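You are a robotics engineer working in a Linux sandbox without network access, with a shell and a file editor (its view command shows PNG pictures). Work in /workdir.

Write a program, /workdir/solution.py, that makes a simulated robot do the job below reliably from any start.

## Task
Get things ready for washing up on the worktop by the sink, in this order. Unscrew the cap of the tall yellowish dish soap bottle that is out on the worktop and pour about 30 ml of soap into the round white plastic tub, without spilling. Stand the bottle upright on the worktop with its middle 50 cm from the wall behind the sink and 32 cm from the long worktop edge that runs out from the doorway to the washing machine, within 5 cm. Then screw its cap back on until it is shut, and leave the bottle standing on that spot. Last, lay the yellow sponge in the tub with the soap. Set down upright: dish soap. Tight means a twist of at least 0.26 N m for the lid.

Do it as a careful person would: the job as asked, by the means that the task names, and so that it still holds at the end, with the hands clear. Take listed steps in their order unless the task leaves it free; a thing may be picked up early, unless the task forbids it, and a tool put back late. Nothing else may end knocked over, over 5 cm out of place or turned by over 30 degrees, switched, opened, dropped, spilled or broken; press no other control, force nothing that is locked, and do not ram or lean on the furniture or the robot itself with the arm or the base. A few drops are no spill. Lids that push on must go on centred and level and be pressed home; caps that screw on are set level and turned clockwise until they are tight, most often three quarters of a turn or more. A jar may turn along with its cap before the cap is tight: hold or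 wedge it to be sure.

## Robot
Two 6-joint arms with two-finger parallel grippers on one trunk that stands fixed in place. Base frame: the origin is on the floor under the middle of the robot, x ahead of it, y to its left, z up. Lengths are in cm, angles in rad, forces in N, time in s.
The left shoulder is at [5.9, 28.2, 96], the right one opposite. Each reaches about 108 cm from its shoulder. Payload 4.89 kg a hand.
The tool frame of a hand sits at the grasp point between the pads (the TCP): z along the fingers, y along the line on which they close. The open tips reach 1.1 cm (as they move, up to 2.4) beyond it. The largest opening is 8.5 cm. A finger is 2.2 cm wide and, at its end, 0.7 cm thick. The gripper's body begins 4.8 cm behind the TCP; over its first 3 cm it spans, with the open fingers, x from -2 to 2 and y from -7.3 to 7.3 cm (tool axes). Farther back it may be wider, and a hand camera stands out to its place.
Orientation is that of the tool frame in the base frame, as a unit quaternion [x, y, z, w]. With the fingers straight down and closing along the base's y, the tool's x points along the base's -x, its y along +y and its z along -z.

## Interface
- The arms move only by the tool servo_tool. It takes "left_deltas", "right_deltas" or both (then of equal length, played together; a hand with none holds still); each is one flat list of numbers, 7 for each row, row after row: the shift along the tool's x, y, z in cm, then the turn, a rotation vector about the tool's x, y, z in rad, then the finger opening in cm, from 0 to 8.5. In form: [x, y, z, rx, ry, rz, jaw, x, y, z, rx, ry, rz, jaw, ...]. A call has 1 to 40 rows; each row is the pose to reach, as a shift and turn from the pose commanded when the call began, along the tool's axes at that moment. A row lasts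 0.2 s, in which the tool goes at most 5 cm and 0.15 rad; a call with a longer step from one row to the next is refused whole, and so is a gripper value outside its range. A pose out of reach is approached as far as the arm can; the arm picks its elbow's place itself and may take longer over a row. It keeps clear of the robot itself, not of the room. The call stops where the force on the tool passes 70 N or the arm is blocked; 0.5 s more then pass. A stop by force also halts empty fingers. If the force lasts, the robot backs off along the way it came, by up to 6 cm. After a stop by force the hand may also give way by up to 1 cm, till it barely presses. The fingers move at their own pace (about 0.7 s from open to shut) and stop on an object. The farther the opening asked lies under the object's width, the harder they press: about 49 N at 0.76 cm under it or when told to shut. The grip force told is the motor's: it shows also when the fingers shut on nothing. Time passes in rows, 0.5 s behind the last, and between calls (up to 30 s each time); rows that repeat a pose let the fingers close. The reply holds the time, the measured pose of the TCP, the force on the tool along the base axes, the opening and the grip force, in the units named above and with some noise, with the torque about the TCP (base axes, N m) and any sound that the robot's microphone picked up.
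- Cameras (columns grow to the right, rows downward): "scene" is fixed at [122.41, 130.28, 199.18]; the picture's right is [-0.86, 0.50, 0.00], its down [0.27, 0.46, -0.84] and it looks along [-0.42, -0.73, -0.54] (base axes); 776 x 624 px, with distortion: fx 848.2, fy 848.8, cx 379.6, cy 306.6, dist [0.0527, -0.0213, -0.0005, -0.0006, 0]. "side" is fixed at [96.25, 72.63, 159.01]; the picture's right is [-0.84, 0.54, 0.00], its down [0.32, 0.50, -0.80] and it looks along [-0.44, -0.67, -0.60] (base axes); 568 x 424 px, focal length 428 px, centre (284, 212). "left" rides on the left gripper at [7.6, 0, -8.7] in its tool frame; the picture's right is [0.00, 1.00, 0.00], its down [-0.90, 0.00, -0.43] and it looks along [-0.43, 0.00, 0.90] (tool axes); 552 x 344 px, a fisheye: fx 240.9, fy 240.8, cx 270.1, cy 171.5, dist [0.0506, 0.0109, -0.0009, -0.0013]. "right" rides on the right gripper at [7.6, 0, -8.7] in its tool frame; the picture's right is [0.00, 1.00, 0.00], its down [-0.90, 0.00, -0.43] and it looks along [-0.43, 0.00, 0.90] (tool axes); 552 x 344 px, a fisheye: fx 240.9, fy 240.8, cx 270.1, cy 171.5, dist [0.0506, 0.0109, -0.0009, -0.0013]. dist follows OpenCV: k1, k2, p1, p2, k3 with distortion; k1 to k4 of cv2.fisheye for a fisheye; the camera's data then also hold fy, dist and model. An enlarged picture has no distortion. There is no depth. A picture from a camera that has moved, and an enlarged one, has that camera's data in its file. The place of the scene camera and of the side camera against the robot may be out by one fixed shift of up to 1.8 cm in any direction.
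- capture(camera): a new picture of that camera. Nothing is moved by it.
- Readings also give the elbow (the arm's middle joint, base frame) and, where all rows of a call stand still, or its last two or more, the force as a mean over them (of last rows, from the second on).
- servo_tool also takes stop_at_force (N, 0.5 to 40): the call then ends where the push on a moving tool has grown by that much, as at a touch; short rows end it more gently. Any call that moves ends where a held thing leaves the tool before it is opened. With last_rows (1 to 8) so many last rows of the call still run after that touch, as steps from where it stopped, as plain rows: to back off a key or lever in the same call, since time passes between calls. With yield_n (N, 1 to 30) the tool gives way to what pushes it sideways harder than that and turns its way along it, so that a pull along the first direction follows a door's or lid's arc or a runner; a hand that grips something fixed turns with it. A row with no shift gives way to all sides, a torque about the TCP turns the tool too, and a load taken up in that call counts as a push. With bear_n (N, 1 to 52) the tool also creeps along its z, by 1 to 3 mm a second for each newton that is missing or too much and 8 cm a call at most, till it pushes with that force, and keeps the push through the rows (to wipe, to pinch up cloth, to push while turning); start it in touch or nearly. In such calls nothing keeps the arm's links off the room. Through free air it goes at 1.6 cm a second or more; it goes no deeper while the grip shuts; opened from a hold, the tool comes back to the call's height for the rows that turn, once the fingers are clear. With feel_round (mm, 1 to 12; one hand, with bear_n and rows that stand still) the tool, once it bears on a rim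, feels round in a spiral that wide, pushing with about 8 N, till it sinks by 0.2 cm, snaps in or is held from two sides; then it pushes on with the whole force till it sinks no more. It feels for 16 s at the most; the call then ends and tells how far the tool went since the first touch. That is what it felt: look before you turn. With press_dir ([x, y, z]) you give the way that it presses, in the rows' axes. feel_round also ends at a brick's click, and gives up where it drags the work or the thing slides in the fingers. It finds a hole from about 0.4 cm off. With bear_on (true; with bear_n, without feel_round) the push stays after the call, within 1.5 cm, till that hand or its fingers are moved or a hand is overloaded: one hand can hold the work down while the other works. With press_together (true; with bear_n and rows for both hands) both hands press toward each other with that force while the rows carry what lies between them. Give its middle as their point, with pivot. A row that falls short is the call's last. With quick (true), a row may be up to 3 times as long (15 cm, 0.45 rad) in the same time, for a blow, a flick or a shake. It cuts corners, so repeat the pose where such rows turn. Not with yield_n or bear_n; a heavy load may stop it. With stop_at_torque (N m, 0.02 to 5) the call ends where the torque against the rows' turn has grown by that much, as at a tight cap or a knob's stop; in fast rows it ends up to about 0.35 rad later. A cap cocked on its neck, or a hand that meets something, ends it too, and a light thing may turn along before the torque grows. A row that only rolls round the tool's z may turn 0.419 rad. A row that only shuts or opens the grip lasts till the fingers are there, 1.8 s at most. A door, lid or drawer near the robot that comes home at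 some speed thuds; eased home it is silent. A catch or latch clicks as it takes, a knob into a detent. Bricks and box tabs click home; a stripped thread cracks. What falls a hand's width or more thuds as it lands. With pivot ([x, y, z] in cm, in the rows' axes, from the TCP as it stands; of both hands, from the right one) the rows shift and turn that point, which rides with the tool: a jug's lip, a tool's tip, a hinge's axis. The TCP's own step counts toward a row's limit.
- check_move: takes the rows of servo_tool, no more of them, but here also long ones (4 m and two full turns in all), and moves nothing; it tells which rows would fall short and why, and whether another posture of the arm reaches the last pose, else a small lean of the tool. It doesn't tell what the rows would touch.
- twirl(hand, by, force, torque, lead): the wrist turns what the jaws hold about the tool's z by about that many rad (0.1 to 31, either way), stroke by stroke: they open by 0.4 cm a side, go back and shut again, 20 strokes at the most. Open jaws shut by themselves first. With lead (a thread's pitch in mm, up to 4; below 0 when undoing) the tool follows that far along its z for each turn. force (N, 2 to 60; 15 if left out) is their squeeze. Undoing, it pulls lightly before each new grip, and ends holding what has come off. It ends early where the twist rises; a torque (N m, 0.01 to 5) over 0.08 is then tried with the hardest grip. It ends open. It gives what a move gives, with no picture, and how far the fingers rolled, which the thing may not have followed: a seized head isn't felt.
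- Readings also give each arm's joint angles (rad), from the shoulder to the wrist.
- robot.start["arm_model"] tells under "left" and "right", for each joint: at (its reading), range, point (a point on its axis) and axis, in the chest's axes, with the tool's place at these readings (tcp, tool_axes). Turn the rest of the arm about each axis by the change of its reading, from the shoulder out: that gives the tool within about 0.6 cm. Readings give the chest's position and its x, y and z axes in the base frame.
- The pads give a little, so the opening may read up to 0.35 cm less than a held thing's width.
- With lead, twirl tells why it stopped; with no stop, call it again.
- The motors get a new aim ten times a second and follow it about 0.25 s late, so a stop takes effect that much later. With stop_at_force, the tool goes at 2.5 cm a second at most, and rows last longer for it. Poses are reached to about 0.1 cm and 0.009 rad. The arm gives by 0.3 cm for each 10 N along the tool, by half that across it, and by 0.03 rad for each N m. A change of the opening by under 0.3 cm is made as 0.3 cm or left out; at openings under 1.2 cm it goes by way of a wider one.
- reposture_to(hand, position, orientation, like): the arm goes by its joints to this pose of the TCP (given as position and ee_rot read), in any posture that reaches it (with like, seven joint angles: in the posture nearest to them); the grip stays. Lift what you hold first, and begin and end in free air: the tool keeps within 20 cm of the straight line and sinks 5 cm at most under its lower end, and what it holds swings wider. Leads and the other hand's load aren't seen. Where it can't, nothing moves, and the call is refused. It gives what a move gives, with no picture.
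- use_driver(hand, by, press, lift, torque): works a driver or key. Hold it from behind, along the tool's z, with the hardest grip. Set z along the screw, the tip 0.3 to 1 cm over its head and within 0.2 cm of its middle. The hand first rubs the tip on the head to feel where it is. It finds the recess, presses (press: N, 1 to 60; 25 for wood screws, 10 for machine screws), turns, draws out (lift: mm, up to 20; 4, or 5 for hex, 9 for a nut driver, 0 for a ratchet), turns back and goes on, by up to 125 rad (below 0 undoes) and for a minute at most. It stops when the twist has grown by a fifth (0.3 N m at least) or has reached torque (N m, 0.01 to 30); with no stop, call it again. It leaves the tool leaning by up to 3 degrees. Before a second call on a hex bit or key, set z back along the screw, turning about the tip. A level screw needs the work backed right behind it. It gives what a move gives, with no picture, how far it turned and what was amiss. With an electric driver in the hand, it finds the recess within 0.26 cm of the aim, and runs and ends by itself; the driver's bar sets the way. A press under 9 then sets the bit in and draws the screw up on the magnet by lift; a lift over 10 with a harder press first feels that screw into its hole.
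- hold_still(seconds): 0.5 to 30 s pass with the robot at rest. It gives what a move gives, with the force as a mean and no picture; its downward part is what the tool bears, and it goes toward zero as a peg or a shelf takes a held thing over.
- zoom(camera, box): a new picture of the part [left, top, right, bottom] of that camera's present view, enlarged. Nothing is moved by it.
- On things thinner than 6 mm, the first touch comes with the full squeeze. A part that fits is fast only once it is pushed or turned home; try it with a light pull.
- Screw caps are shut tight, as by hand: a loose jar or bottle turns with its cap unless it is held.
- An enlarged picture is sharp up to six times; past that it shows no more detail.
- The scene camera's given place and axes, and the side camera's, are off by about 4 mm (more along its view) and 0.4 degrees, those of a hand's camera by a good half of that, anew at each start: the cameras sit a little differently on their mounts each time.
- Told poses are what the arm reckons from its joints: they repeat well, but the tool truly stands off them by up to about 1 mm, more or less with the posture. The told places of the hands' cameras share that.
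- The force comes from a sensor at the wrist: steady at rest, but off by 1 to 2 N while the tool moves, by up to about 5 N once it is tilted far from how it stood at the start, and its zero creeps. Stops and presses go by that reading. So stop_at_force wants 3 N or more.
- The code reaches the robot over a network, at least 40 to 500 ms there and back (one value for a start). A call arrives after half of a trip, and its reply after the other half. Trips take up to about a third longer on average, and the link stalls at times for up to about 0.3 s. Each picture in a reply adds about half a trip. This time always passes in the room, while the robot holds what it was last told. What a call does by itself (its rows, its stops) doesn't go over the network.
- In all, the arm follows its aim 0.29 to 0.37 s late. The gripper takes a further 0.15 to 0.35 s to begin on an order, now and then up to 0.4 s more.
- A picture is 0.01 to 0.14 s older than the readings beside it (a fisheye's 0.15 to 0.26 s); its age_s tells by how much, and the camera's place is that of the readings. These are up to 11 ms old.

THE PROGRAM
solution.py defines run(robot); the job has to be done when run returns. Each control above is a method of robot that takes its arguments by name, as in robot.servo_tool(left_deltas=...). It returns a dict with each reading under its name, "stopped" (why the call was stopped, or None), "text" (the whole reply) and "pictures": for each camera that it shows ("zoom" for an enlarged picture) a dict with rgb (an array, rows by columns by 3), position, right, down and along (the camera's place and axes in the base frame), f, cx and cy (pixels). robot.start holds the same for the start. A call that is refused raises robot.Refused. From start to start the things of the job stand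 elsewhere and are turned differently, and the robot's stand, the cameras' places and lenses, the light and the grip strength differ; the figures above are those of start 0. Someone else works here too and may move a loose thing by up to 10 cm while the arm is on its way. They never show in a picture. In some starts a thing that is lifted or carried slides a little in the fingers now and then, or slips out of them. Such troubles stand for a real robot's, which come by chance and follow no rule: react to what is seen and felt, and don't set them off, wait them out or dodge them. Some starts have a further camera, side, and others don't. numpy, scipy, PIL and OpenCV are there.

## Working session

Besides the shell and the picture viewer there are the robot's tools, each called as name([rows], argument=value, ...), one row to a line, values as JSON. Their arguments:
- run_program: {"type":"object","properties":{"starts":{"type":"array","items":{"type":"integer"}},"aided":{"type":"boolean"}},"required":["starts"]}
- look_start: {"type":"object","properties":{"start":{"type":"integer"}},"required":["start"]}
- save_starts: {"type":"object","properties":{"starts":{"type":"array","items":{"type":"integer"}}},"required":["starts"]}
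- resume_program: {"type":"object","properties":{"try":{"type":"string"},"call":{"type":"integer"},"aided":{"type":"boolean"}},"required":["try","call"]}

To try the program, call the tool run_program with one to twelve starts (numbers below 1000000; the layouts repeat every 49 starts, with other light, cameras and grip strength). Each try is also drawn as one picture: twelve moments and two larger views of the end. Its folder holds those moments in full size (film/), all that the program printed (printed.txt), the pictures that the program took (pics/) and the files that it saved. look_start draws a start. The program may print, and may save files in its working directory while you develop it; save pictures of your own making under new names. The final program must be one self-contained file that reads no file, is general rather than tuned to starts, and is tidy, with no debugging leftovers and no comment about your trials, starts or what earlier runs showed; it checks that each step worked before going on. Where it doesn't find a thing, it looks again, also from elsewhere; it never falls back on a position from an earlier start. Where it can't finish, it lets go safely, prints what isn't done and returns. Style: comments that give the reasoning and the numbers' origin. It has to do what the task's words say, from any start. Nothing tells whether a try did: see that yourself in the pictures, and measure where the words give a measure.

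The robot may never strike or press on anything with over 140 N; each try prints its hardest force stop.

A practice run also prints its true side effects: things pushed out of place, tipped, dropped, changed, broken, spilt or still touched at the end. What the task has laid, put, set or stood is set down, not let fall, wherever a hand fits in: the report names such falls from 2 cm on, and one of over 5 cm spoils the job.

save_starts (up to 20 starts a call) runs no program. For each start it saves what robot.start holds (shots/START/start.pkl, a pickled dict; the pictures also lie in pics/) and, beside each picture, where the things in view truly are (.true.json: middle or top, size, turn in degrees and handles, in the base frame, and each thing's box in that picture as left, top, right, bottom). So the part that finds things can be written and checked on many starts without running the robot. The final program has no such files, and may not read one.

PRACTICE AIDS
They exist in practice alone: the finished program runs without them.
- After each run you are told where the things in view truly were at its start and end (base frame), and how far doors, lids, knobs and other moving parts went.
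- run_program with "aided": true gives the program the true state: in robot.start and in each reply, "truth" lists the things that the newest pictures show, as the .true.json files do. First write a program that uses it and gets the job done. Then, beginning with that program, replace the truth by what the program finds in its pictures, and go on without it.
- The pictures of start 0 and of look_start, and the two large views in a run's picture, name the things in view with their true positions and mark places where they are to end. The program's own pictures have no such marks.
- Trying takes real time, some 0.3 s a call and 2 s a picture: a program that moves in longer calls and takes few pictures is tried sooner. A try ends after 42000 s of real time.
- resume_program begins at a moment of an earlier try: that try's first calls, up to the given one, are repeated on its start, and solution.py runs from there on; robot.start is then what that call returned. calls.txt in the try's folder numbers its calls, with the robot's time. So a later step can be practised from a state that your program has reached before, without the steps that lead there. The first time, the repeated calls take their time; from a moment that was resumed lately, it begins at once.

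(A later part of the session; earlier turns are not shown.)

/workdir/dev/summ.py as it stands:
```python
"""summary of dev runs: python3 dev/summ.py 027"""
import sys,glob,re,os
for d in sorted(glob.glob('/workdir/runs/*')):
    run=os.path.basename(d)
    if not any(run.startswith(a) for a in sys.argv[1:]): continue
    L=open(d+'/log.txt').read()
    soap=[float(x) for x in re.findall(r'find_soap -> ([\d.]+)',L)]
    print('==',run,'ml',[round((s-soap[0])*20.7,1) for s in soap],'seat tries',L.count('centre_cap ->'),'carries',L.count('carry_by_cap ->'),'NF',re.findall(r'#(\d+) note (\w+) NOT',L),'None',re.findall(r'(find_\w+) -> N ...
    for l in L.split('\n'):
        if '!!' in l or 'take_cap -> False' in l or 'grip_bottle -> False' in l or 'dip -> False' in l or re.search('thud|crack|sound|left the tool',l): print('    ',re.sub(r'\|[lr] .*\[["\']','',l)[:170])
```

View /workdir/runs/037_start366/film.png

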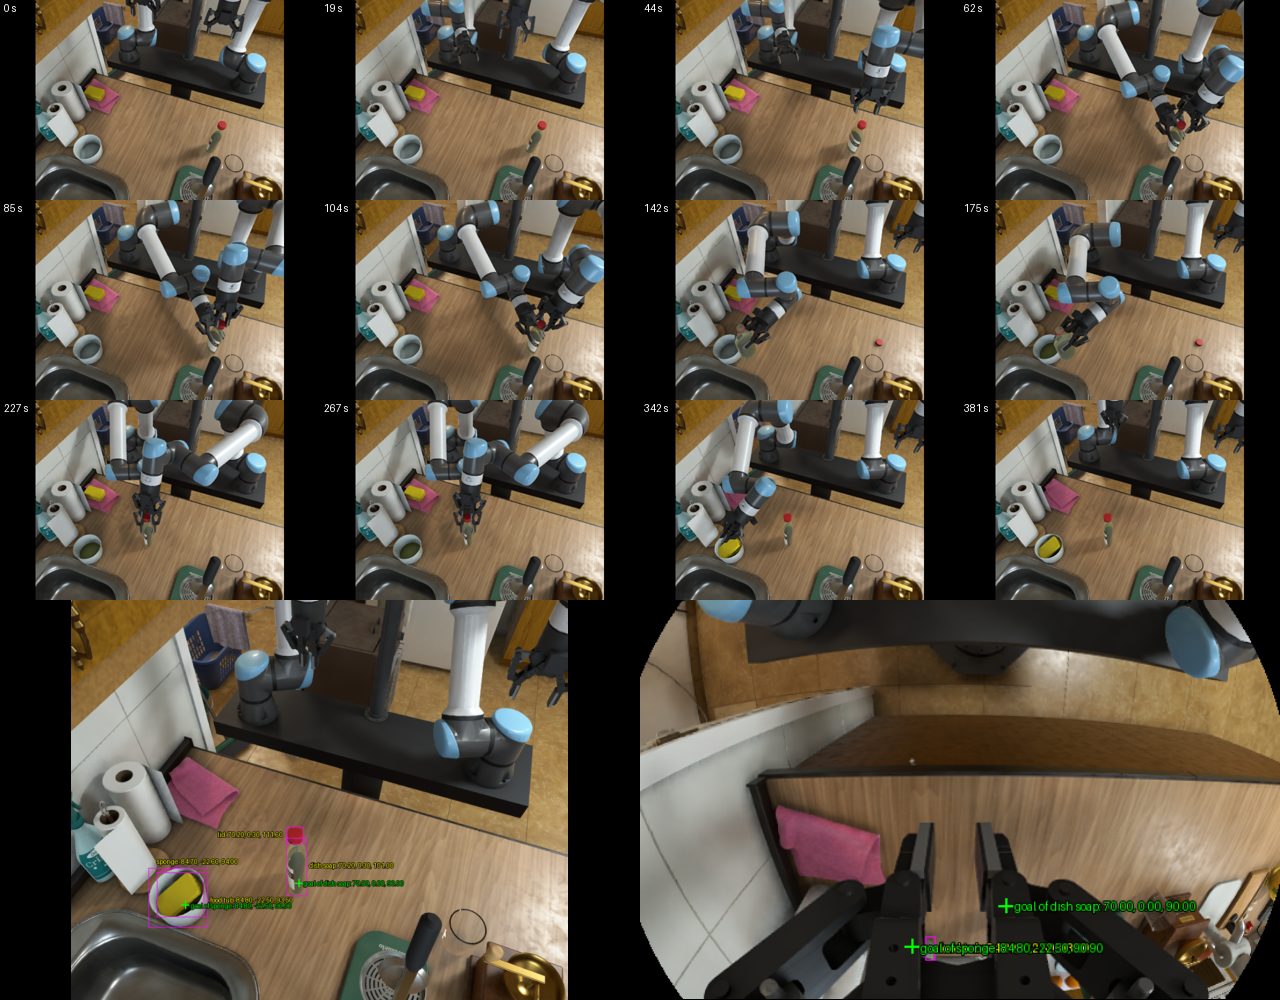

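View /workdir/runs/037_start354/film.png

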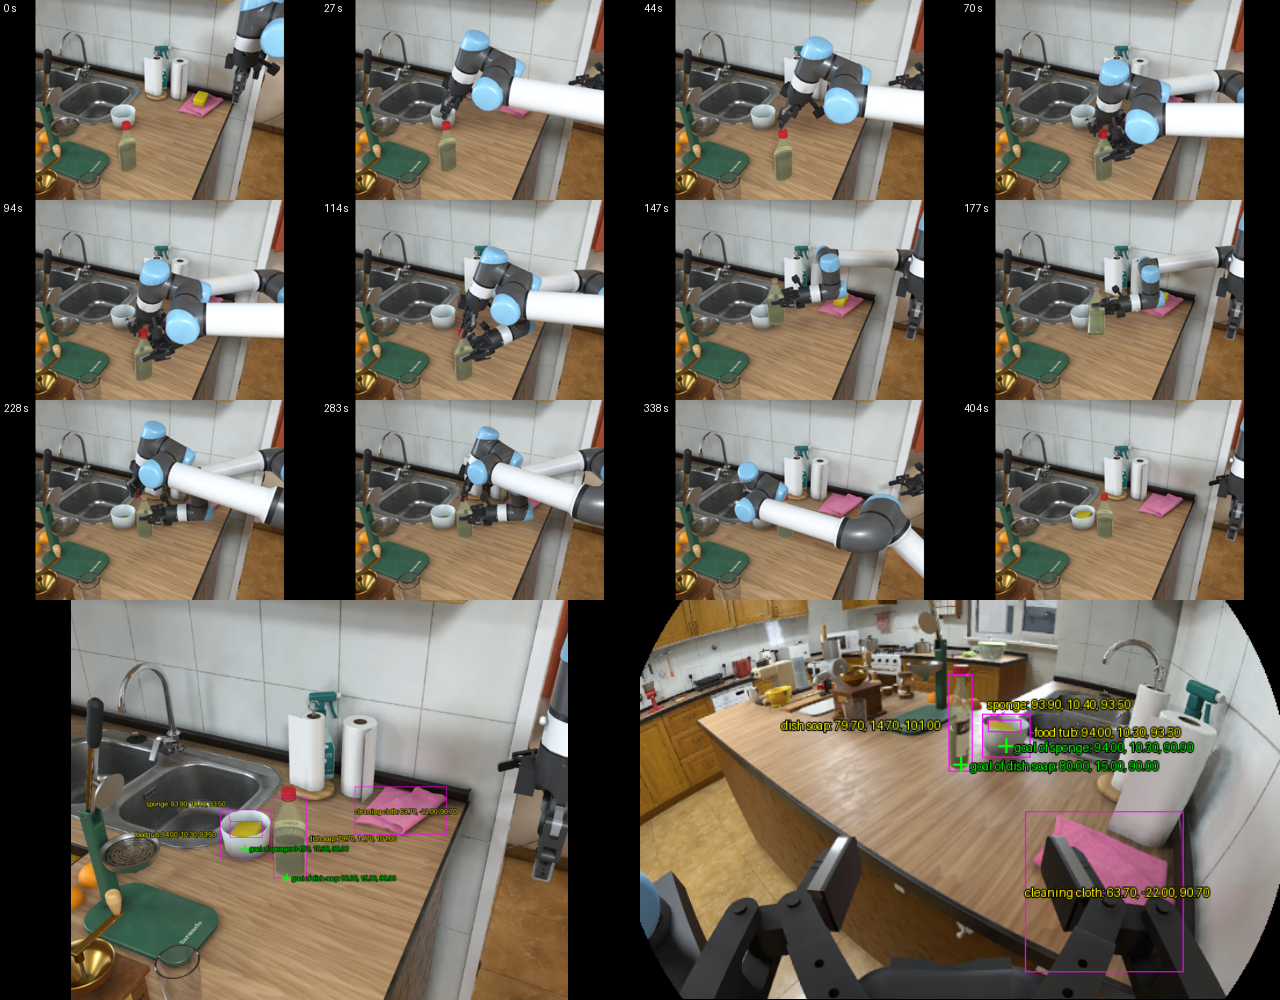

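```bash
cd /workdir; tail -42 runs/037_start366/log.txt | cut -c1-220; echo; grep -nE "gauge|soap|dip" runs/037_start345/log.txt | cut -c1-200; cat dev/h_log.py dev/h_all.py
```

```text
#145 316s pick_sponge -> (np.float64(4.727982808146333), np.float64(0.8726646259971648))
   #146 324.3 |r [84.39, -22.61, 105.66] F[0.7, 0.3, -0.4] T[-0.1, 0.05, -0.11] w4.12 g6.3 
   #147 note tub [ 84.8  -22.55  97.  ] [0. 0. 1.]
#147 324s hover -> None
#147 324s hover_over_tub -> None
      find_held_sponge -> (array([ 85.64, -23.28, 103.57]), np.float64(-0.08690789066072489))
   #149 326.4 |r [83.7, -21.94, 101.63] F[-0.2, -0.1, -1.0] T[-0.06, -0.1, -0.01] w4.12 g6.3 
   #150 332.0 |r [83.75, -21.97, 96.53] F[1.7, -0.6, 2.6] T[-0.04, 0.06, -0.07] w4.12 g6.2 
   #151 333.7 |r [83.72, -21.97, 96.54] F[-0.1, -0.1, -1.0] T[-0.06, -0.1, 0.01] w6.72 g0.1 
   #152 335.0 |r [83.71, -21.98, 97.17] F[0.2, 0.3, -1.5] T[-0.15, -0.1, -0.09] w6.72 g0.0 
   #153 336.3 |r [83.71, -21.98, 97.18] F[-0.1, 0.2, -1.3] T[-0.13, -0.13, -0.06] w7.51 g0.0 
   #154 338.6 |r [83.72, -22.0, 102.18] F[0.2, 0.4, -1.4] T[-0.16, -0.11, -0.09] w7.51 g0.0 
#154 339s put_sponge -> None
   #155 340.3 |r [83.72, -22.0, 102.17] F[-0.1, 0.6, -1.3] T[-0.18, -0.13, -0.08] w1.96 g0.1 
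   #156 341.8 |r [83.99, -21.95, 105.58] F[0.5, 0.1, -1.1] T[-0.11, -0.07, -0.07] w1.96 g0.1 
   #157 note tub [ 84.9  -22.25  97.  ] [0. 0. 1.]
#157 342s hover -> None
#157 342s hover_over_tub -> None
   #159 344.1 |r [85.6, -22.75, 100.94] F[0.2, 0.6, -0.7] T[-0.13, -0.04, -0.1] w1.96 g0.0 
   #160 350.1 |l [29.98, 38.02, 127.97] F[-0.4, -0.1, -0.2] T[0.02, -0.05, -0.01] w6.53 g0.2 |r [85.48, -22.7, 96.09] F[-0.1, 0.1, 4.3] T[-0.09, -0.08, -0.02] w1.96 g0.1 ["stopped in row 27 (right hand): the force on the
   #161 352.2 |r [85.72, -22.8, 100.8] F[0.4, 0.9, -1.4] T[-0.2, -0.09, -0.16] w1.96 g0.0 
   #162 353.3 |r [83.79, -21.55, 100.73] F[0.6, 0.4, -0.7] T[-0.1, -0.03, -0.1] w1.96 g0.2 
   #163 358.4 |l [29.98, 38.01, 127.97] F[-0.5, -0.4, -0.3] T[0.05, -0.08, -0.02] w6.53 g0.0 |r [83.69, -21.46, 96.81] F[0.6, 0.4, 2.3] T[-0.15, -0.08, -0.12] w1.96 g0.5 ["stopped in row 22 (right hand): the force on the
   #164 360.3 |r [83.74, -21.5, 100.74] F[0.3, 0.5, -1.1] T[-0.14, -0.1, -0.13] w1.96 g0.1 
   #165 362.1 |r [84.04, -21.74, 105.61] F[-0.1, 0.4, -1.2] T[-0.15, -0.12, -0.07] w1.96 g0.1 
   #166 note tub [ 84.8  -22.15  97.  ] [0. 0. 1.]
#166 362s hover -> None
#166 362s hover_over_tub -> None
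#167 362s settle_sponge -> True
   #168 371.8 |r [29.98, -11.98, 124.88] F[-0.4, 0.2, -0.1] T[-0.06, -0.05, 0.01] w1.96 g0.0 
   #169 372.6 |r [29.98, -12.01, 124.88] F[-0.1, -0.4, -0.5] T[0.05, -0.02, -0.02] w1.96 g0.1 
#169 373s lay_sponge -> None
   #170 376.4 |l [41.05, 8.35, 132.38] F[0.4, -1.0, -0.5] T[0.11, 0.02, 0.02] w6.53 g0.2 
   #171 note bottle [ 70.52  -0.03 111.5 ] 0.1
   #172 note bottle [ 70.48   0.14 111.5 ] 0.28
   #172 note tub [ 84.9  -22.85  97.  ] [0. 0. 1.]
   #173 note tub [ 84.9  -22.75  97.  ] [0. 0. 1.]
#173 376s search -> None
#173 376s keep_bottle -> None
   #174 381.1 |l [30.08, 38.06, 127.91] F[-0.3, -0.9, 0.1] T[0.15, -0.04, 0.01] w6.53 g0.1 
#174 381s finish -> None
   lid None None None bottle None None None

96:      find_soap -> 9.979999999999926
97:#70 151s gauge -> 206.58599999999845
103:#75 168s dip -> True
107:      find_soap -> 10.839999999999907
108:#78 169s gauge -> 224.38799999999807
117:#84 187s dip -> True
121:      find_soap -> 11.739999999999888
122:#87 188s gauge -> 243.01799999999767
# ======== dev only ========
import pickle, time
np.set_printoptions(precision=2,suppress=True,linewidth=200)
TR={};LOG=open('log.txt','w')
def log(*a): print(*a,file=LOG,flush=True)
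def say(*a): print(*a);log(*a)
class Proxy:
    def __init__(s,robot):
        s.r=robot;s.start=robot.start;s.Refused=robot.Refused;s.n=0;s.t=0;s.views=[];s.see(robot.start,'start',{})
    def see(s,r,name,k):
        s.t=r.get('time',s.t)
        for t in r.get('truth',[]):
            o=TR.get(t['name']);TR[t['name']]=t
            if o and t['name'] in('food tub','sponge','dish soap','lid') and 'centre' in t and np.linalg.norm(np.array(t['centre'])-o['centre'])>.6: log(f'   ~{t["name"]} now',t['centre'],t.get('yaw'),t.get('tilt'))
        if r.get('pictures') and name!='start':
            s.views.append((s.n,name,{k:TR[k] for k in('food tub','sponge','dish soap','lid') if k in TR}))
        if name in('capture','zoom','start'): return
        ex=[l for l in r['text'].split('\n') if l and not l.startswith(('left_','right_','chest','time','left joints','right joints'))]
        log(f'   #{s.n} {s.t:.1f}',*[f"|{h[0]} {r[h+'_position']} F{r[h+'_force']} T{r[h+'_torque']} w{r[h+'_gripper_width']} g{r[h+'_grip_force']}" for h in('left','right') if h+'_deltas' in k or name!='servo_tool' or r.get('stopped')],[e[:260] for e in ex] or '')
    def __getattr__(s,name):
        def f(**k):
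            r=getattr(s.r,name)(**k);s.n+=1;s.see(r,name,k);return r
        return f
NAMES={'bottle':'dish soap','tub':'food tub','sponge':'sponge','cap':'lid'}
_note=Job.note
def note(s,name,view):
    ok=_note(s,name,view);t=TR.get(NAMES[name])
    log(f'   #{s.robot.n} note',name,*(('err',s.room.things[name]-t['centre']) if t and ok else ()),*((s.room.things[name],np.round(s.room.turns[name],2)) if ok else ['NOT FOUND']));return ok
Job.note=note
def wrapf(name):
    f=globals()[name]
    def g(*a,**k):
        r=f(*a,**k);log('     ',name,'->',*((r[0],np.degrees(r[1][:2,2]).round(1)) if name=='find_round' and r else [r]));return r
    globals()[name]=g
wrapf('find_round');wrapf('find_held_sponge');wrapf('find_soap')
def wrapm(cls,name):
    f=getattr(cls,name)
    def g(s,*a,**k):
        try: r=f(s,*a,**k)
        except Trouble as e: log(f'#{s.robot.n} {s.robot.t:.0f}s {name} !!',e);raise
        log(f'#{s.robot.n} {s.robot.t:.0f}s {name} ->',r);return r
    setattr(cls,name,g)
for n in vars(Job).copy():
    if n not in 'call note confirm spot station_clearance cap_room suits_cap bottle_pose holding tipped peeping plan_cap_grip plan_sponge sponge_room tub_options passing goal_places bottle_places __init__'.split() and callable(getattr(Job,n)): wrapm(Job,n)
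def lid():
    l=TR.get('lid',{});b=TR.get('dish soap',{});log('   lid',l.get('centre'),l.get('yaw'),l.get('tilt'),'bottle',b.get('centre'),b.get('yaw'),b.get('tilt'))
def finish(p): pickle.dump(p.views,open('views.pkl','wb'))
_run=run
def run(robot):
    P=Proxy(robot)
    try: _run(P);lid()
    finally: finish(P)
```

run_program(starts=[359,360,362,371,373,374,375,376,377,378,367,369])

```text
start 359: the program ran to its end; ended at 404 s after 168 calls; force stops 0; side effects: none; picture: runs/038_start359/film.png
truly, at the start (base frame, cm): dish soap middle [75.1, 42.8, 101.0], turned 83.0 degrees; food tub middle [60.5, 8.3, 93.5], turned 123.0 degrees; sink side worktop top [79.0, 6.0, 90.0], turned 180.0 degrees; sponge middle [70.0, -23.5, 93.0]; lid middle [75.1, 42.8, 111.5], turned 83.0 degrees
truly, at the end (base frame, cm): dish soap middle [84.4, 15.2, 101.0], turned 17.0 degrees; food tub middle [60.4, 8.7, 93.5], turned 123.0 degrees; sink side worktop top [79.0, 6.0, 90.0], turned 180.0 degrees; sponge middle [60.4, 8.7, 92.7]; cleaning cloth middle [68.6, -21.9, 90.7], its own corners [[78.5, -10.5, 90.4], [76.2, -16.2, 90.8], [66.7, -32.4, 90.2], [77.0, -31.3, 90.3]], 60% lying open
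truly, parts that move: coffee mill crank turns from 0 (shut) to 360 (open) degrees: -0 at the start, -0 to -0 on the way, -0 at the end; citrus press lever turns from 0 (shut) to 76 (open) degrees: -0 at the start, -0 to -0 on the way, -0 at the end; coffee mill drawer slides from 0 (shut) to 75 (open) mm: -0 at the start, -0 to -0 on the way, -0 at the end; bread grater crank turns from 0 (shut) to 360 (open) degrees: -0 at the start, -0 to -0 on the way, -0 at the end; spray trigger turns from 0 (shut) to 20 (open) degrees: -0 at the start, -0 to -0 on the way, -0 at the end
Done, with 30 ml poured.

start 360: the program ran to its end; ended at 435 s after 174 calls; force stops 0; side effects: none; picture: runs/038_start360/film.png
truly, at the start (base frame, cm): dish soap middle [70.9, 32.1, 101.0], turned 143.0 degrees; food tub middle [49.5, -4.9, 93.5], turned -107.0 degrees; sink side worktop top [69.0, 1.0, 90.0], turned 180.0 degrees; sponge middle [60.0, -28.5, 93.0]; lid middle [70.9, 32.1, 111.5], turned 143.0 degrees
truly, at the end (base frame, cm): dish soap middle [74.8, 10.2, 101.0], turned -153.0 degrees; food tub middle [49.5, -5.1, 93.5], turned -107.0 degrees; sink side worktop top [69.0, 1.0, 90.0], turned 180.0 degrees; sponge middle [49.5, -5.1, 92.7]; cleaning cloth middle [58.4, -26.9, 90.7], its own corners [[68.4, -15.6, 90.4], [66.0, -21.2, 90.8], [56.6, -37.4, 90.2], [66.8, -36.3, 90.3]], 60% lying open; full kitchen roll middle [74.2, -30.5, 100.7], turned 180.0 degrees; lid middle [74.8, 10.2, 111.6], turned -132.0 degrees
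truly, parts that move: coffee mill crank turns from 0 (shut) to 360 (open) degrees: -0 at the start, -0 to -0 on the way, -0 at the end; citrus press lever turns from 0 (shut) to 76 (open) degrees: -0 at the start, -0 to -0 on the way, -0 at the end; coffee mill drawer slides from 0 (shut) to 75 (open) mm: -0 at the start, -0 to -0 on the way, -0 at the end; bread grater crank turns from 0 (shut) to 360 (open) degrees: -0 at the start, -0 to -0 on the way, -0 at the end; spray trigger turns from 0 (shut) to 20 (open) degrees: -0 at the start, -0 to -0 on the way, -0 at the end
Done, with 29 ml poured.

start 362: the program ran to its end; ended at 401 s after 170 calls; force stops 0; side effects: none; picture: runs/038_start362/film.png
truly, at the start (base frame, cm): dish soap middle [78.9, 34.3, 101.0], turned -117.0 degrees; food tub middle [60.2, 7.5, 93.5], turned -108.0 degrees; sink side worktop top [74.0, -4.0, 90.0], turned 180.0 degrees; sponge middle [65.0, -33.5, 93.0]
truly, at the end (base frame, cm): dish soap middle [80.0, 4.8, 101.0], turned -158.0 degrees; food tub middle [60.1, 7.3, 93.5], turned -108.0 degrees; sink side worktop top [74.0, -4.0, 90.0], turned 180.0 degrees; sponge middle [60.1, 7.4, 92.7]; cleaning cloth middle [63.4, -31.9, 90.7], its own corners [[73.4, -20.6, 90.4], [70.9, -26.3, 90.8], [61.5, -42.4, 90.2], [71.7, -41.3, 90.3]], 60% lying open
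truly, parts that move: coffee mill crank turns from 0 (shut) to 360 (open) degrees: -0 at the start, -0 to -0 on the way, -0 at the end; citrus press lever turns from 0 (shut) to 76 (open) degrees: -0 at the start, -0 to -0 on the way, -0 at the end; coffee mill drawer slides from 0 (shut) to 75 (open) mm: -0 at the start, -0 to -0 on the way, -0 at the end; bread grater crank turns from 0 (shut) to 360 (open) degrees: -0 at the start, -0 to -0 on the way, -0 at the end; spray trigger turns from 0 (shut) to 20 (open) degrees: -0 at the start, -0 to -0 on the way, -0 at the end
Done, with 30 ml poured.

start 371: the program ran to its end; ended at 456 s after 183 calls; force stops 0; side effects: none; picture: runs/038_start371/film.png
truly, at the start (base frame, cm): dish soap middle [79.4, 31.8, 101.0], turned -6.0 degrees; food tub middle [66.8, -2.6, 93.5], turned -90.0 degrees; sink side worktop top [74.0, 1.0, 90.0], turned -180.0 degrees; sponge middle [65.0, -28.5, 93.0]; lid middle [79.4, 31.8, 111.5], turned -6.0 degrees
truly, at the end (base frame, cm): dish soap middle [79.8, 10.1, 101.0], turned 16.0 degrees; food tub middle [66.9, -2.1, 93.5], turned -90.0 degrees; sink side worktop top [74.0, 1.0, 90.0], turned -180.0 degrees; sponge middle [66.9, -2.1, 92.6]; cleaning cloth middle [63.5, -26.9, 90.7], its own corners [[73.4, -15.6, 90.4], [71.0, -21.2, 90.8], [61.7, -37.3, 90.2], [71.9, -36.3, 90.3]], 60% lying open
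truly, parts that move: coffee mill crank turns from 0 (shut) to 360 (open) degrees: -0 at the start, -0 to -0 on the way, -0 at the end; citrus press lever turns from 0 (shut) to 76 (open) degrees: -0 at the start, -0 to -0 on the way, -0 at the end; coffee mill drawer slides from 0 (shut) to 75 (open) mm: -0 at the start, -0 to -0 on the way, -0 at the end; bread grater crank turns from 0 (shut) to 360 (open) degrees: -0 at the start, -0 to -0 on the way, -0 at the end; spray trigger turns from 0 (shut) to 20 (open) degrees: -0 at the start, -0 to -0 on the way, -0 at the end
Done, with 31 ml poured.

start 373: the program ran to its end; ended at 487 s after 174 calls; force stops 0; side effects: none; picture: runs/038_start373/film.png
truly, at the start (base frame, cm): dish soap middle [76.1, 48.7, 101.0], turned 116.0 degrees; food tub middle [70.9, -6.4, 93.5], turned -110.0 degrees; sink side worktop top [79.0, -4.0, 90.0], turned 180.0 degrees; sponge middle [70.0, -33.5, 93.0]
truly, at the end (base frame, cm): dish soap middle [85.0, 4.9, 101.0], turned 17.0 degrees; food tub middle [71.0, -5.9, 93.5], turned -111.0 degrees; sink side worktop top [79.0, -4.0, 90.0], turned 180.0 degrees; sponge middle [71.0, -5.9, 92.7]; cleaning cloth middle [68.5, -32.0, 90.7], its own corners [[78.4, -20.6, 90.4], [76.0, -26.3, 90.8], [66.7, -42.4, 90.2], [76.8, -41.4, 90.3]], 60% lying open
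truly, parts that move: coffee mill crank turns from 0 (shut) to 360 (open) degrees: -0 at the start, -0 to -0 on the way, -0 at the end; coffee mill drawer slides from 0 (shut) to 75 (open) mm: -0 at the start, -0 to -0 on the way, -0 at the end; citrus press lever turns from 0 (shut) to 76 (open) degrees: -0 at the start, -0 to -0 on the way, -0 at the end; bread grater crank turns from 0 (shut) to 360 (open) degrees: -0 at the start, -0 to -0 on the way, -0 at the end; spray trigger turns from 0 (shut) to 20 (open) degrees: -0 at the start, -0 to -0 on the way, -0 at the end
Done, with 30 ml poured.

start 374: the program ran to its end; ended at 490 s after 212 calls; force stops 0; side effects: none; picture: runs/038_start374/film.png
truly, at the start (base frame, cm): dish soap middle [59.8, 47.3, 101.0], turned 129.0 degrees; food tub middle [64.6, -1.7, 93.5], turned 33.0 degrees; sink side worktop top [79.0, 6.0, 90.0], turned 180.0 degrees; sponge middle [70.0, -23.5, 93.0]; lid middle [59.8, 47.3, 111.5], turned 129.0 degrees
truly, at the end (base frame, cm): dish soap middle [84.5, 15.3, 101.0], turned 30.0 degrees; food tub middle [64.7, -1.7, 93.5], turned 35.0 degrees; sink side worktop top [79.0, 6.0, 90.0], turned 180.0 degrees; sponge middle [64.7, -1.7, 92.7]; cleaning cloth middle [68.6, -21.9, 90.7], its own corners [[78.4, -10.5, 90.4], [76.1, -16.2, 90.8], [66.7, -32.4, 90.2], [77.0, -31.3, 90.3]], 60% lying open
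truly, parts that move: coffee mill crank turns from 0 (shut) to 360 (open) degrees: -0 at the start, -0 to -0 on the way, -0 at the end; coffee mill drawer slides from 0 (shut) to 75 (open) mm: -0 at the start, -0 to -0 on the way, -0 at the end; bread grater crank turns from 0 (shut) to 360 (open) degrees: -0 at the start, -0 to -0 on the way, -0 at the end; citrus press lever turns from 0 (shut) to 76 (open) degrees: -0 at the start, -0 to -0 on the way, -0 at the end; spray trigger turns from 0 (shut) to 20 (open) degrees: -0 at the start, -0 to -0 on the way, -0 at the end
Done, with 31 ml poured.

start 375: the program ran to its end; ended at 421 s after 170 calls; force stops 0; side effects: none; picture: runs/038_start375/film.png
truly, at the start (base frame, cm): dish soap middle [72.5, 34.5, 101.0], turned -38.0 degrees; food tub middle [60.2, 1.8, 93.5], turned 15.0 degrees; sink side worktop top [74.0, 1.0, 90.0], turned 180.0 degrees; sponge middle [65.0, -28.5, 93.0]; lid middle [72.5, 34.5, 111.5], turned -38.0 degrees
truly, at the end (base frame, cm): dish soap middle [79.3, 10.1, 101.0], turned 24.0 degrees; food tub middle [60.2, 2.3, 93.5], turned 16.0 degrees; sink side worktop top [74.0, 1.0, 90.0], turned 180.0 degrees; sponge middle [60.2, 2.3, 92.6]; cleaning cloth middle [63.6, -26.9, 90.7], its own corners [[73.4, -15.5, 90.4], [71.1, -21.2, 90.8], [61.7, -37.4, 90.2], [72.0, -36.3, 90.3]], 60% lying open
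truly, parts that move: coffee mill crank turns from 0 (shut) to 360 (open) degrees: -0 at the start, -0 to -0 on the way, -0 at the end; citrus press lever turns from 0 (shut) to 76 (open) degrees: -0 at the start, -0 to -0 on the way, -0 at the end; coffee mill drawer slides from 0 (shut) to 75 (open) mm: -0 at the start, -0 to -0 on the way, -0 at the end; bread grater crank turns from 0 (shut) to 360 (open) degrees: -0 at the start, -0 to -0 on the way, -0 at the end; spray trigger turns from 0 (shut) to 20 (open) degrees: -0 at the start, -0 to -0 on the way, -0 at the end
Done, with 29 ml poured.

start 376: the program ran to its end; ended at 433 s after 168 calls; force stops 0; side effects: none; picture: runs/038_start376/film.png
truly, at the start (base frame, cm): dish soap middle [60.3, 52.7, 101.0], turned 30.0 degrees; food tub middle [63.2, -6.5, 93.5], turned -51.0 degrees; sink side worktop top [74.0, 1.0, 90.0], turned 180.0 degrees; sponge middle [65.0, -28.5, 93.0]; lid middle [60.3, 52.7, 111.5], turned 30.0 degrees
truly, at the end (base frame, cm): dish soap middle [80.1, 9.6, 101.0], turned 18.0 degrees; food tub middle [63.2, -6.3, 93.5], turned -51.0 degrees; sink side worktop top [74.0, 1.0, 90.0], turned 180.0 degrees; sponge middle [63.2, -6.3, 92.6]; cleaning cloth middle [63.7, -26.9, 90.7], its own corners [[73.5, -15.5, 90.4], [71.2, -21.2, 90.8], [61.8, -37.4, 90.2], [72.1, -36.3, 90.3]], 60% lying open
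truly, parts that move: coffee mill crank turns from 0 (shut) to 360 (open) degrees: -0 at the start, -0 to -0 on the way, -0 at the end; coffee mill drawer slides from 0 (shut) to 75 (open) mm: -0 at the start, -0 to -0 on the way, -0 at the end; bread grater crank turns from 0 (shut) to 360 (open) degrees: -0 at the start, -0 to -0 on the way, -0 at the end; citrus press lever turns from 0 (shut) to 76 (open) degrees: -0 at the start, -0 to -0 on the way, -0 at the end; spray trigger turns from 0 (shut) to 20 (open) degrees: -0 at the start, -0 to -0 on the way, -0 at the end
Done, with 30 ml poured.

start 377: the program ran to its end; ended at 417 s after 168 calls; force stops 0; side effects: none; picture: runs/038_start377/film.png
truly, at the start (base frame, cm): dish soap middle [61.5, 46.7, 101.0], turned -92.0 degrees; food tub middle [66.2, -0.3, 93.5], turned 169.0 degrees; sink side worktop top [74.0, 6.0, 90.0], turned 180.0 degrees; sponge middle [65.0, -23.5, 93.0]; lid middle [61.5, 46.7, 111.5], turned -92.0 degrees; cleaning cloth middle [63.5, -21.9, 90.7], its own corners [[73.4, -10.7, 90.4], [71.1, -16.3, 90.8], [61.7, -32.4, 90.2], [71.9, -31.3, 90.3]], 60% lying open
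truly, at the end (base frame, cm): dish soap middle [79.8, 15.2, 101.0], turned -171.0 degrees; food tub middle [66.0, 0.1, 93.5], turned 167.0 degrees; sink side worktop top [74.0, 6.0, 90.0], turned 180.0 degrees; sponge middle [66.1, 0.1, 92.7]; cleaning cloth middle [63.5, -21.9, 90.7], its own corners [[73.4, -10.6, 90.4], [71.1, -16.2, 90.8], [61.7, -32.4, 90.2], [71.9, -31.3, 90.3]], 60% lying open
truly, parts that move: coffee mill crank turns from 0 (shut) to 360 (open) degrees: -0 at the start, -0 to -0 on the way, -0 at the end; coffee mill drawer slides from 0 (shut) to 75 (open) mm: -0 at the start, -0 to -0 on the way, -0 at the end; citrus press lever turns from 0 (shut) to 76 (open) degrees: -0 at the start, -0 to -0 on the way, -0 at the end; bread grater crank turns from 0 (shut) to 360 (open) degrees: -0 at the start, -0 to -0 on the way, -0 at the end; spray trigger turns from 0 (shut) to 20 (open) degrees: -0 at the start, -0 to -0 on the way, -0 at the end
Done, with 28 ml poured.

start 378: the program ran to its end; ended at 417 s after 168 calls; force stops 0; side effects: none; picture: runs/038_start378/film.png
truly, at the start (base frame, cm): dish soap middle [63.1, 37.6, 101.0], turned -48.0 degrees; food tub middle [59.1, 0.5, 93.5], turned 123.0 degrees; sink side worktop top [74.0, -4.0, 90.0], turned 180.0 degrees; sponge middle [65.0, -33.5, 93.0]; lid middle [63.1, 37.6, 111.5], turned -48.0 degrees; cleaning cloth middle [63.5, -31.9, 90.7], its own corners [[73.4, -20.7, 90.4], [71.1, -26.3, 90.8], [61.7, -42.4, 90.2], [71.9, -41.3, 90.3]], 60% lying open
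truly, at the end (base frame, cm): dish soap middle [80.1, 5.0, 101.0], turned 22.0 degrees; food tub middle [59.1, 1.1, 93.5], turned 123.0 degrees; sink side worktop top [74.0, -4.0, 90.0], turned 180.0 degrees; sponge middle [59.1, 1.1, 92.6]; cleaning cloth middle [63.5, -31.9, 90.7], its own corners [[73.4, -20.6, 90.4], [71.0, -26.3, 90.8], [61.7, -42.4, 90.2], [71.9, -41.3, 90.3]], 60% lying open
truly, parts that move: coffee mill crank turns from 0 (shut) to 360 (open) degrees: -0 at the start, -0 to -0 on the way, -0 at the end; coffee mill drawer slides from 0 (shut) to 75 (open) mm: -0 at the start, -0 to -0 on the way, -0 at the end; citrus press lever turns from 0 (shut) to 76 (open) degrees: -0 at the start, -0 to -0 on the way, -0 at the end; bread grater crank turns from 0 (shut) to 360 (open) degrees: -0 at the start, -0 to -0 on the way, -0 at the end; spray trigger turns from 0 (shut) to 20 (open) degrees: -0 at the start, -0 to -0 on the way, -0 at the end
Done, with 29 ml poured.

start 367: the program ran to its end; ended at 450 s after 170 calls; force stops 0; side effects: none; picture: runs/038_start367/film.png
truly, at the start (base frame, cm): dish soap middle [62.6, 36.9, 101.0], turned -88.0 degrees; food tub middle [49.7, -6.6, 93.5], turned 108.0 degrees; sink side worktop top [69.0, -14.0, 90.0], turned 180.0 degrees; sponge middle [59.9, -43.5, 93.0]; lid middle [62.6, 36.9, 111.5], turned -88.0 degrees
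truly, at the end (base frame, cm): dish soap middle [74.7, -4.4, 101.0], turned -164.0 degrees; food tub middle [49.7, -6.4, 93.5], turned 108.0 degrees; sink side worktop top [69.0, -14.0, 90.0], turned 180.0 degrees; sponge middle [49.7, -6.4, 92.7]; lid middle [74.7, -4.4, 111.6], turned -145.0 degrees; cleaning cloth middle [58.5, -41.9, 90.7], its own corners [[68.4, -30.6, 90.4], [66.0, -36.3, 90.8], [56.7, -52.4, 90.2], [66.9, -51.3, 90.3]], 60% lying open
truly, parts that move: coffee mill crank turns from 0 (shut) to 360 (open) degrees: -0 at the start, -0 to -0 on the way, -0 at the end; coffee mill drawer slides from 0 (shut) to 75 (open) mm: -0 at the start, -0 to -0 on the way, -0 at the end; citrus press lever turns from 0 (shut) to 76 (open) degrees: -0 at the start, -0 to -0 on the way, -0 at the end; bread grater crank turns from 0 (shut) to 360 (open) degrees: -0 at the start, -0 to -0 on the way, -0 at the end; spray trigger turns from 0 (shut) to 20 (open) degrees: -0 at the start, -0 to -0 on the way, -0 at the end
Done, with 32 ml poured.

start 369: the program ran to its end; ended at 434 s after 155 calls; force stops 0; side effects: none; picture: runs/038_start369/film.png
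truly, at the start (base frame, cm): dish soap middle [58.3, 27.0, 101.0], turned -99.0 degrees; food tub middle [71.6, 5.1, 93.5], turned -2.0 degrees; sink side worktop top [79.0, 1.0, 90.0], turned -180.0 degrees; sponge middle [70.0, -28.5, 93.0]; lid middle [58.3, 27.0, 111.5], turned -99.0 degrees
truly, at the end (base frame, cm): dish soap middle [84.5, 10.6, 101.0], turned -149.0 degrees; food tub middle [71.0, 5.7, 93.5], turned -2.0 degrees; sink side worktop top [79.0, 1.0, 90.0], turned -180.0 degrees; sponge middle [71.0, 5.7, 92.6]; cleaning cloth middle [68.5, -26.9, 90.7], its own corners [[78.4, -15.6, 90.4], [76.0, -21.2, 90.8], [66.7, -37.3, 90.2], [76.9, -36.3, 90.3]], 60% lying open
truly, parts that move: coffee mill drawer slides from 0 (shut) to 75 (open) mm: -0 at the start, -0 to -0 on the way, -0 at the end; coffee mill crank turns from 0 (shut) to 360 (open) degrees: -0 at the start, -0 to -0 on the way, -0 at the end; citrus press lever turns from 0 (shut) to 76 (open) degrees: -0 at the start, -0 to -0 on the way, -0 at the end; spray trigger turns from 0 (shut) to 20 (open) degrees: -0 at the start, -0 to -0 on the way, -0 at the end
Done, with 31 ml poured.
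```

```bash
cd /workdir; python3 dev/summ.py 038; for s in 371 374 360 373; do echo "=== $s"; grep -E "^#|!!|NOT FOUND" runs/038_start$s/log.txt | grep -vE "regrip_cap|see_bottle|hover" | cut -c1-110 | head -70; done
```

```text
== 038_start359 ml [0.0, 19.0, 30.2] seat tries 1 carries 1 NF [] None [] tight ['True'] settle ['True']
== 038_start360 ml [0.0, 19.0, 29.0] seat tries 1 carries 1 NF [('6', 'bottle'), ('10', 'bottle')] None [] tight ['True'] settle ['True']
== 038_start362 ml [0.0, 21.1, 29.8] seat tries 1 carries 1 NF [] None [] tight ['True'] settle ['True']
== 038_start367 ml [0.0, 17.4, 36.4] seat tries 1 carries 1 NF [] None [] tight ['True'] settle ['True']
== 038_start369 ml [0.0, 25.3, 43.9] seat tries 1 carries 0 NF [] None [] tight ['True'] settle ['True']
== 038_start371 ml [0.0, 19.5, 31.5] seat tries 1 carries 1 NF [('6', 'bottle'), ('13', 'bottle'), ('14', 'bottle'), ('16', 'bottle'), ('19', 'bottle')] None [] tight ['True'] settle ['True']
== 038_start373 ml [0.0, 17.8, 29.8] seat tries 1 carries 1 NF [('6', 'bottle'), ('10', 'bottle')] None [] tight ['True'] settle ['True']
== 038_start374 ml [0.0, 17.8, 31.0] seat tries 1 carries 4 NF [] None [] tight ['True'] settle ['True']
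== 038_start375 ml [0.0, 18.6, 29.4] seat tries 1 carries 1 NF [] None [] tight ['True'] settle ['True']
== 038_start376 ml [0.0, 19.0, 29.8] seat tries 1 carries 1 NF [] None [] tight ['True'] settle ['True']
== 038_start377 ml [0.0, 20.3, 28.2] seat tries 1 carries 1 NF [] None [] tight ['True'] settle ['True']
== 038_start378 ml [0.0, 19.0, 29.4] seat tries 1 carries 1 NF [] None [] tight ['True'] settle ['True']
=== 371
   #6 note bottle NOT FOUND
#11 27s search -> None
#11 27s survey -> None
   #13 note bottle NOT FOUND
   #14 note bottle NOT FOUND
   #16 note bottle NOT FOUND
   #19 note bottle NOT FOUND
#22 43s search -> None
#25 48s plan_carry -> (np.float64(-0.5103800667885182), np.float64(0.21657013414719473), array([ 68.95,  32.1 
#31 60s take_cap -> True
#36 71s carry_by_cap -> None
#45 87s grip_bottle -> True
#45 87s hold_bottle -> None
#51 97s take_cap -> True
#71 147s lift_cap -> None
#71 147s loosen -> None
#76 161s put_cap_down -> None
#76 161s take_cap_off -> True
#76 161s unscrew -> None
#79 171s lift_bottle -> None
#79 171s plan_pour -> (array([66.85, -3.1 , 97.  ]), np.float64(0.5688000476754521))
#83 178s gauge -> 201.61799999999857
#88 202s dip -> True
#91 203s gauge -> 221.07599999999815
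#91 203s lift_bottle -> None
#91 203s plan_pour -> (array([66.85, -3.1 , 97.  ]), np.float64(0.5688000476754521))
#97 230s dip -> True
#100 232s gauge -> 233.0819999999979
#100 232s pour -> None
#100 232s lift_bottle -> None
#100 232s plan_stand -> (array([79.95, 10.1 , 90.  ]), np.float64(0.43922690055713853))
#104 249s set_down -> True
#107 254s grip_bottle -> True
#107 254s stand_bottle -> None
#107 254s stand_at_goal -> None
#114 269s take_cap -> True
#115 271s lift_cap -> None
#115 271s pick_cap -> (np.True_, np.float64(0.3490658503988659))
#121 289s centre_cap -> (array([ 79.83,  10.34, 114.31]), array([ 79.79,  10.3 , 110.49]))
#123 296s seat_cap -> [ 79.81  10.32 111.96]
#136 344s tighten -> True
#141 356s let_go -> None
#145 360s search -> None
#145 360s keep_bottle -> None
#145 360s shut -> None
#149 364s search -> None
#149 364s hand_for_sponge -> <<run_path>.Hand object at 0x7fb651501940>
#155 386s pick_sponge -> (np.float64(4.725711229369796), np.float64(0.3490658503988659))
#164 407s put_sponge -> None
#177 438s settle_sponge -> True
#178 446s lay_sponge -> None
#182 450s search -> None
#182 450s keep_bottle -> None
#183 456s finish -> None
=== 374
#9 19s search -> None
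#9 19s survey -> None
#12 26s plan_carry -> (np.float64(0.7944877561090417), np.float64(-0.6948346044248842), array([ 61.33,  42.14,
#18 39s take_cap -> True
#23 52s carry_by_cap -> None
#26 55s plan_carry -> (np.float64(-0.03695550889659783), np.float64(0.043457758035308595), array([ 61.49,  42.
#32 66s take_cap -> True
#37 74s carry_by_cap -> None
#40 75s plan_carry -> (np.float64(-0.0027701309892517205), np.float64(0.006331032940587564), array([ 61.62,  4
#46 86s take_cap -> True
#51 94s carry_by_cap -> None
#54 95s plan_carry -> (np.float64(-0.0038828666762301), np.float64(0.007777929504967763), array([ 61.33,  42.1
#60 105s take_cap -> True
#65 113s carry_by_cap -> None
#74 127s grip_bottle -> True
#74 127s hold_bottle -> None
#80 137s take_cap -> True
#100 186s lift_cap -> None
#100 186s loosen -> None
#105 199s put_cap_down -> None
#105 199s take_cap_off -> True
#105 199s unscrew -> None
#108 210s lift_bottle -> None
#108 210s plan_pour -> (array([64.62, -1.34, 97.  ]), np.float64(0.6064974421989746))
#112 218s gauge -> 231.83999999999793
#117 243s dip -> True
#120 245s gauge -> 249.64199999999755
#120 245s lift_bottle -> None
#120 245s plan_pour -> (array([64.62, -1.34, 97.  ]), np.float64(0.6064974421989746))
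#126 264s dip -> True
#129 265s gauge -> 262.88999999999726
#129 265s pour -> None
#129 265s lift_bottle -> None
#129 265s plan_stand -> (array([84.57, 15.34, 90.  ]), np.float64(0.45590319698056025))
#133 285s set_down -> True
#136 290s grip_bottle -> True
#136 290s stand_bottle -> None
#136 290s stand_at_goal -> None
#143 305s take_cap -> True
#144 306s lift_cap -> None
#144 306s pick_cap -> (np.True_, np.float64(0.3490658503988659))
#150 326s centre_cap -> (array([ 84.9 ,  15.32, 113.78]), array([ 84.89,  15.32, 109.85]))
#152 334s seat_cap -> [ 84.87  15.32 111.4 ]
#165 384s tighten -> True
#170 397s let_go -> None
#174 401s search -> None
#174 401s keep_bottle -> None
#174 401s shut -> None
#178 403s search -> None
#178 403s hand_for_sponge -> <<run_path>.Hand object at 0x7f4658b01940>
#184 423s pick_sponge -> (np.float64(4.717984617992159), np.float64(0.3490658503988659))
#193 442s put_sponge -> None
#206 473s settle_sponge -> True
#207 481s lay_sponge -> None
#211 485s search -> None
#211 485s keep_bottle -> None
#212 490s finish -> None
=== 360
   #6 note bottle NOT FOUND
   #10 note bottle NOT FOUND
#13 32s search -> None
#13 32s survey -> None
#16 37s plan_carry -> (np.float64(-0.8382802227307972), np.float64(0.5320907662407873), array([ 71.36,  31.92,
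#22 50s take_cap -> True
#27 63s carry_by_cap -> None
#36 80s grip_bottle -> True
#36 80s hold_bottle -> None
#42 90s take_cap -> True
#62 142s lift_cap -> None
#62 142s loosen -> None
#67 156s put_cap_down -> None
#67 156s take_cap_off -> True
#67 156s unscrew -> None
#70 164s lift_bottle -> None
#70 164s plan_pour -> (array([49.5, -5.3, 97. ]), np.float64(0.7008124422123946))
#74 173s gauge -> 197.47799999999864
#79 191s dip -> True
#82 192s gauge -> 216.52199999999826
#82 192s lift_bottle -> None
#82 192s plan_pour -> (array([49.5, -5.3, 97. ]), np.float64(0.7008124422123946))
#88 211s dip -> True
#91 212s gauge -> 226.45799999999804
#91 212s pour -> None
#91 212s lift_bottle -> None
#91 212s plan_stand -> (array([74.7, 10.1, 90. ]), np.float64(0.4743033220252757))
#95 231s set_down -> True
#98 236s grip_bottle -> True
#98 236s stand_bottle -> None
#98 236s stand_at_goal -> None
#105 250s take_cap -> True
#106 252s lift_cap -> None
#106 252s pick_cap -> (np.True_, np.float64(0.3490658503988659))
#112 272s centre_cap -> (array([ 75.13,  10.16, 114.45]), array([ 75.04,  10.14, 110.57]))
#114 280s seat_cap -> [ 75.11  10.14 112.1 ]
#127 329s tighten -> True
#132 340s let_go -> None
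#136 344s search -> None
#136 344s keep_bottle -> None
#136 344s shut -> None
#140 348s search -> None
#140 348s hand_for_sponge -> <<run_path>.Hand object at 0x7f1fe3db9940>
#146 370s pick_sponge -> (np.float64(4.724102871758692), np.float64(0.17453292519943295))
#155 390s put_sponge -> None
#168 420s settle_sponge -> True
#169 427s lay_sponge -> None
#173 430s search -> None
#173 430s keep_bottle -> None
#174 435s finish -> None
=== 373
   #6 note bottle NOT FOUND
   #10 note bottle NOT FOUND
#13 34s search -> None
#13 34s survey -> None
#16 40s plan_carry -> (np.float64(0.6181227826259625), np.float64(-0.6063238096781747), array([ 67.95,  36.85,
#22 54s take_cap -> True
#27 68s carry_by_cap -> None
#36 86s grip_bottle -> True
#36 86s hold_bottle -> None
#42 98s take_cap -> True
#62 156s lift_cap -> None
#62 156s loosen -> None
#67 170s put_cap_down -> None
#67 170s take_cap_off -> True
#67 170s unscrew -> None
#70 181s lift_bottle -> None
#70 181s plan_pour -> (array([71.15, -7.05, 97.  ]), np.float64(0.492384023165048))
#74 189s gauge -> 250.05599999999754
#79 209s dip -> True
#82 211s gauge -> 267.85799999999716
#82 211s lift_bottle -> None
#82 211s plan_pour -> (array([71.15, -7.05, 97.  ]), np.float64(0.492384023165048))
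#88 232s dip -> True
#91 234s gauge -> 279.8639999999969
#91 234s pour -> None
#91 234s lift_bottle -> None
#91 234s plan_stand -> (array([84.95,  4.85, 90.  ]), np.float64(0.36102952378312525))
#95 254s set_down -> True
#98 260s grip_bottle -> True
#98 260s stand_bottle -> None
#98 260s stand_at_goal -> None
#105 277s take_cap -> True
#106 279s lift_cap -> None
#106 279s pick_cap -> (np.True_, np.float64(0.3490658503988659))
#112 302s centre_cap -> (array([ 84.87,   4.94, 114.45]), array([ 84.91,   4.95, 110.64]))
#114 311s seat_cap -> [ 84.93   4.91 112.18]
#127 362s tighten -> True
#132 375s let_go -> None
#136 380s search -> None
#136 380s keep_bottle -> None
#136 380s shut -> None
#140 384s search -> None
#140 384s hand_for_sponge -> <<run_path>.Hand object at 0x7f3ceb2c5940>
#146 406s pick_sponge -> (np.float64(4.723486156883273), np.float64(0.6981317007977318))
#155 429s put_sponge -> None
#168 464s settle_sponge -> True
#169 474s lay_sponge -> None
#173 479s search -> None
#173 479s keep_bottle -> None
#174 486s finish -> None
```

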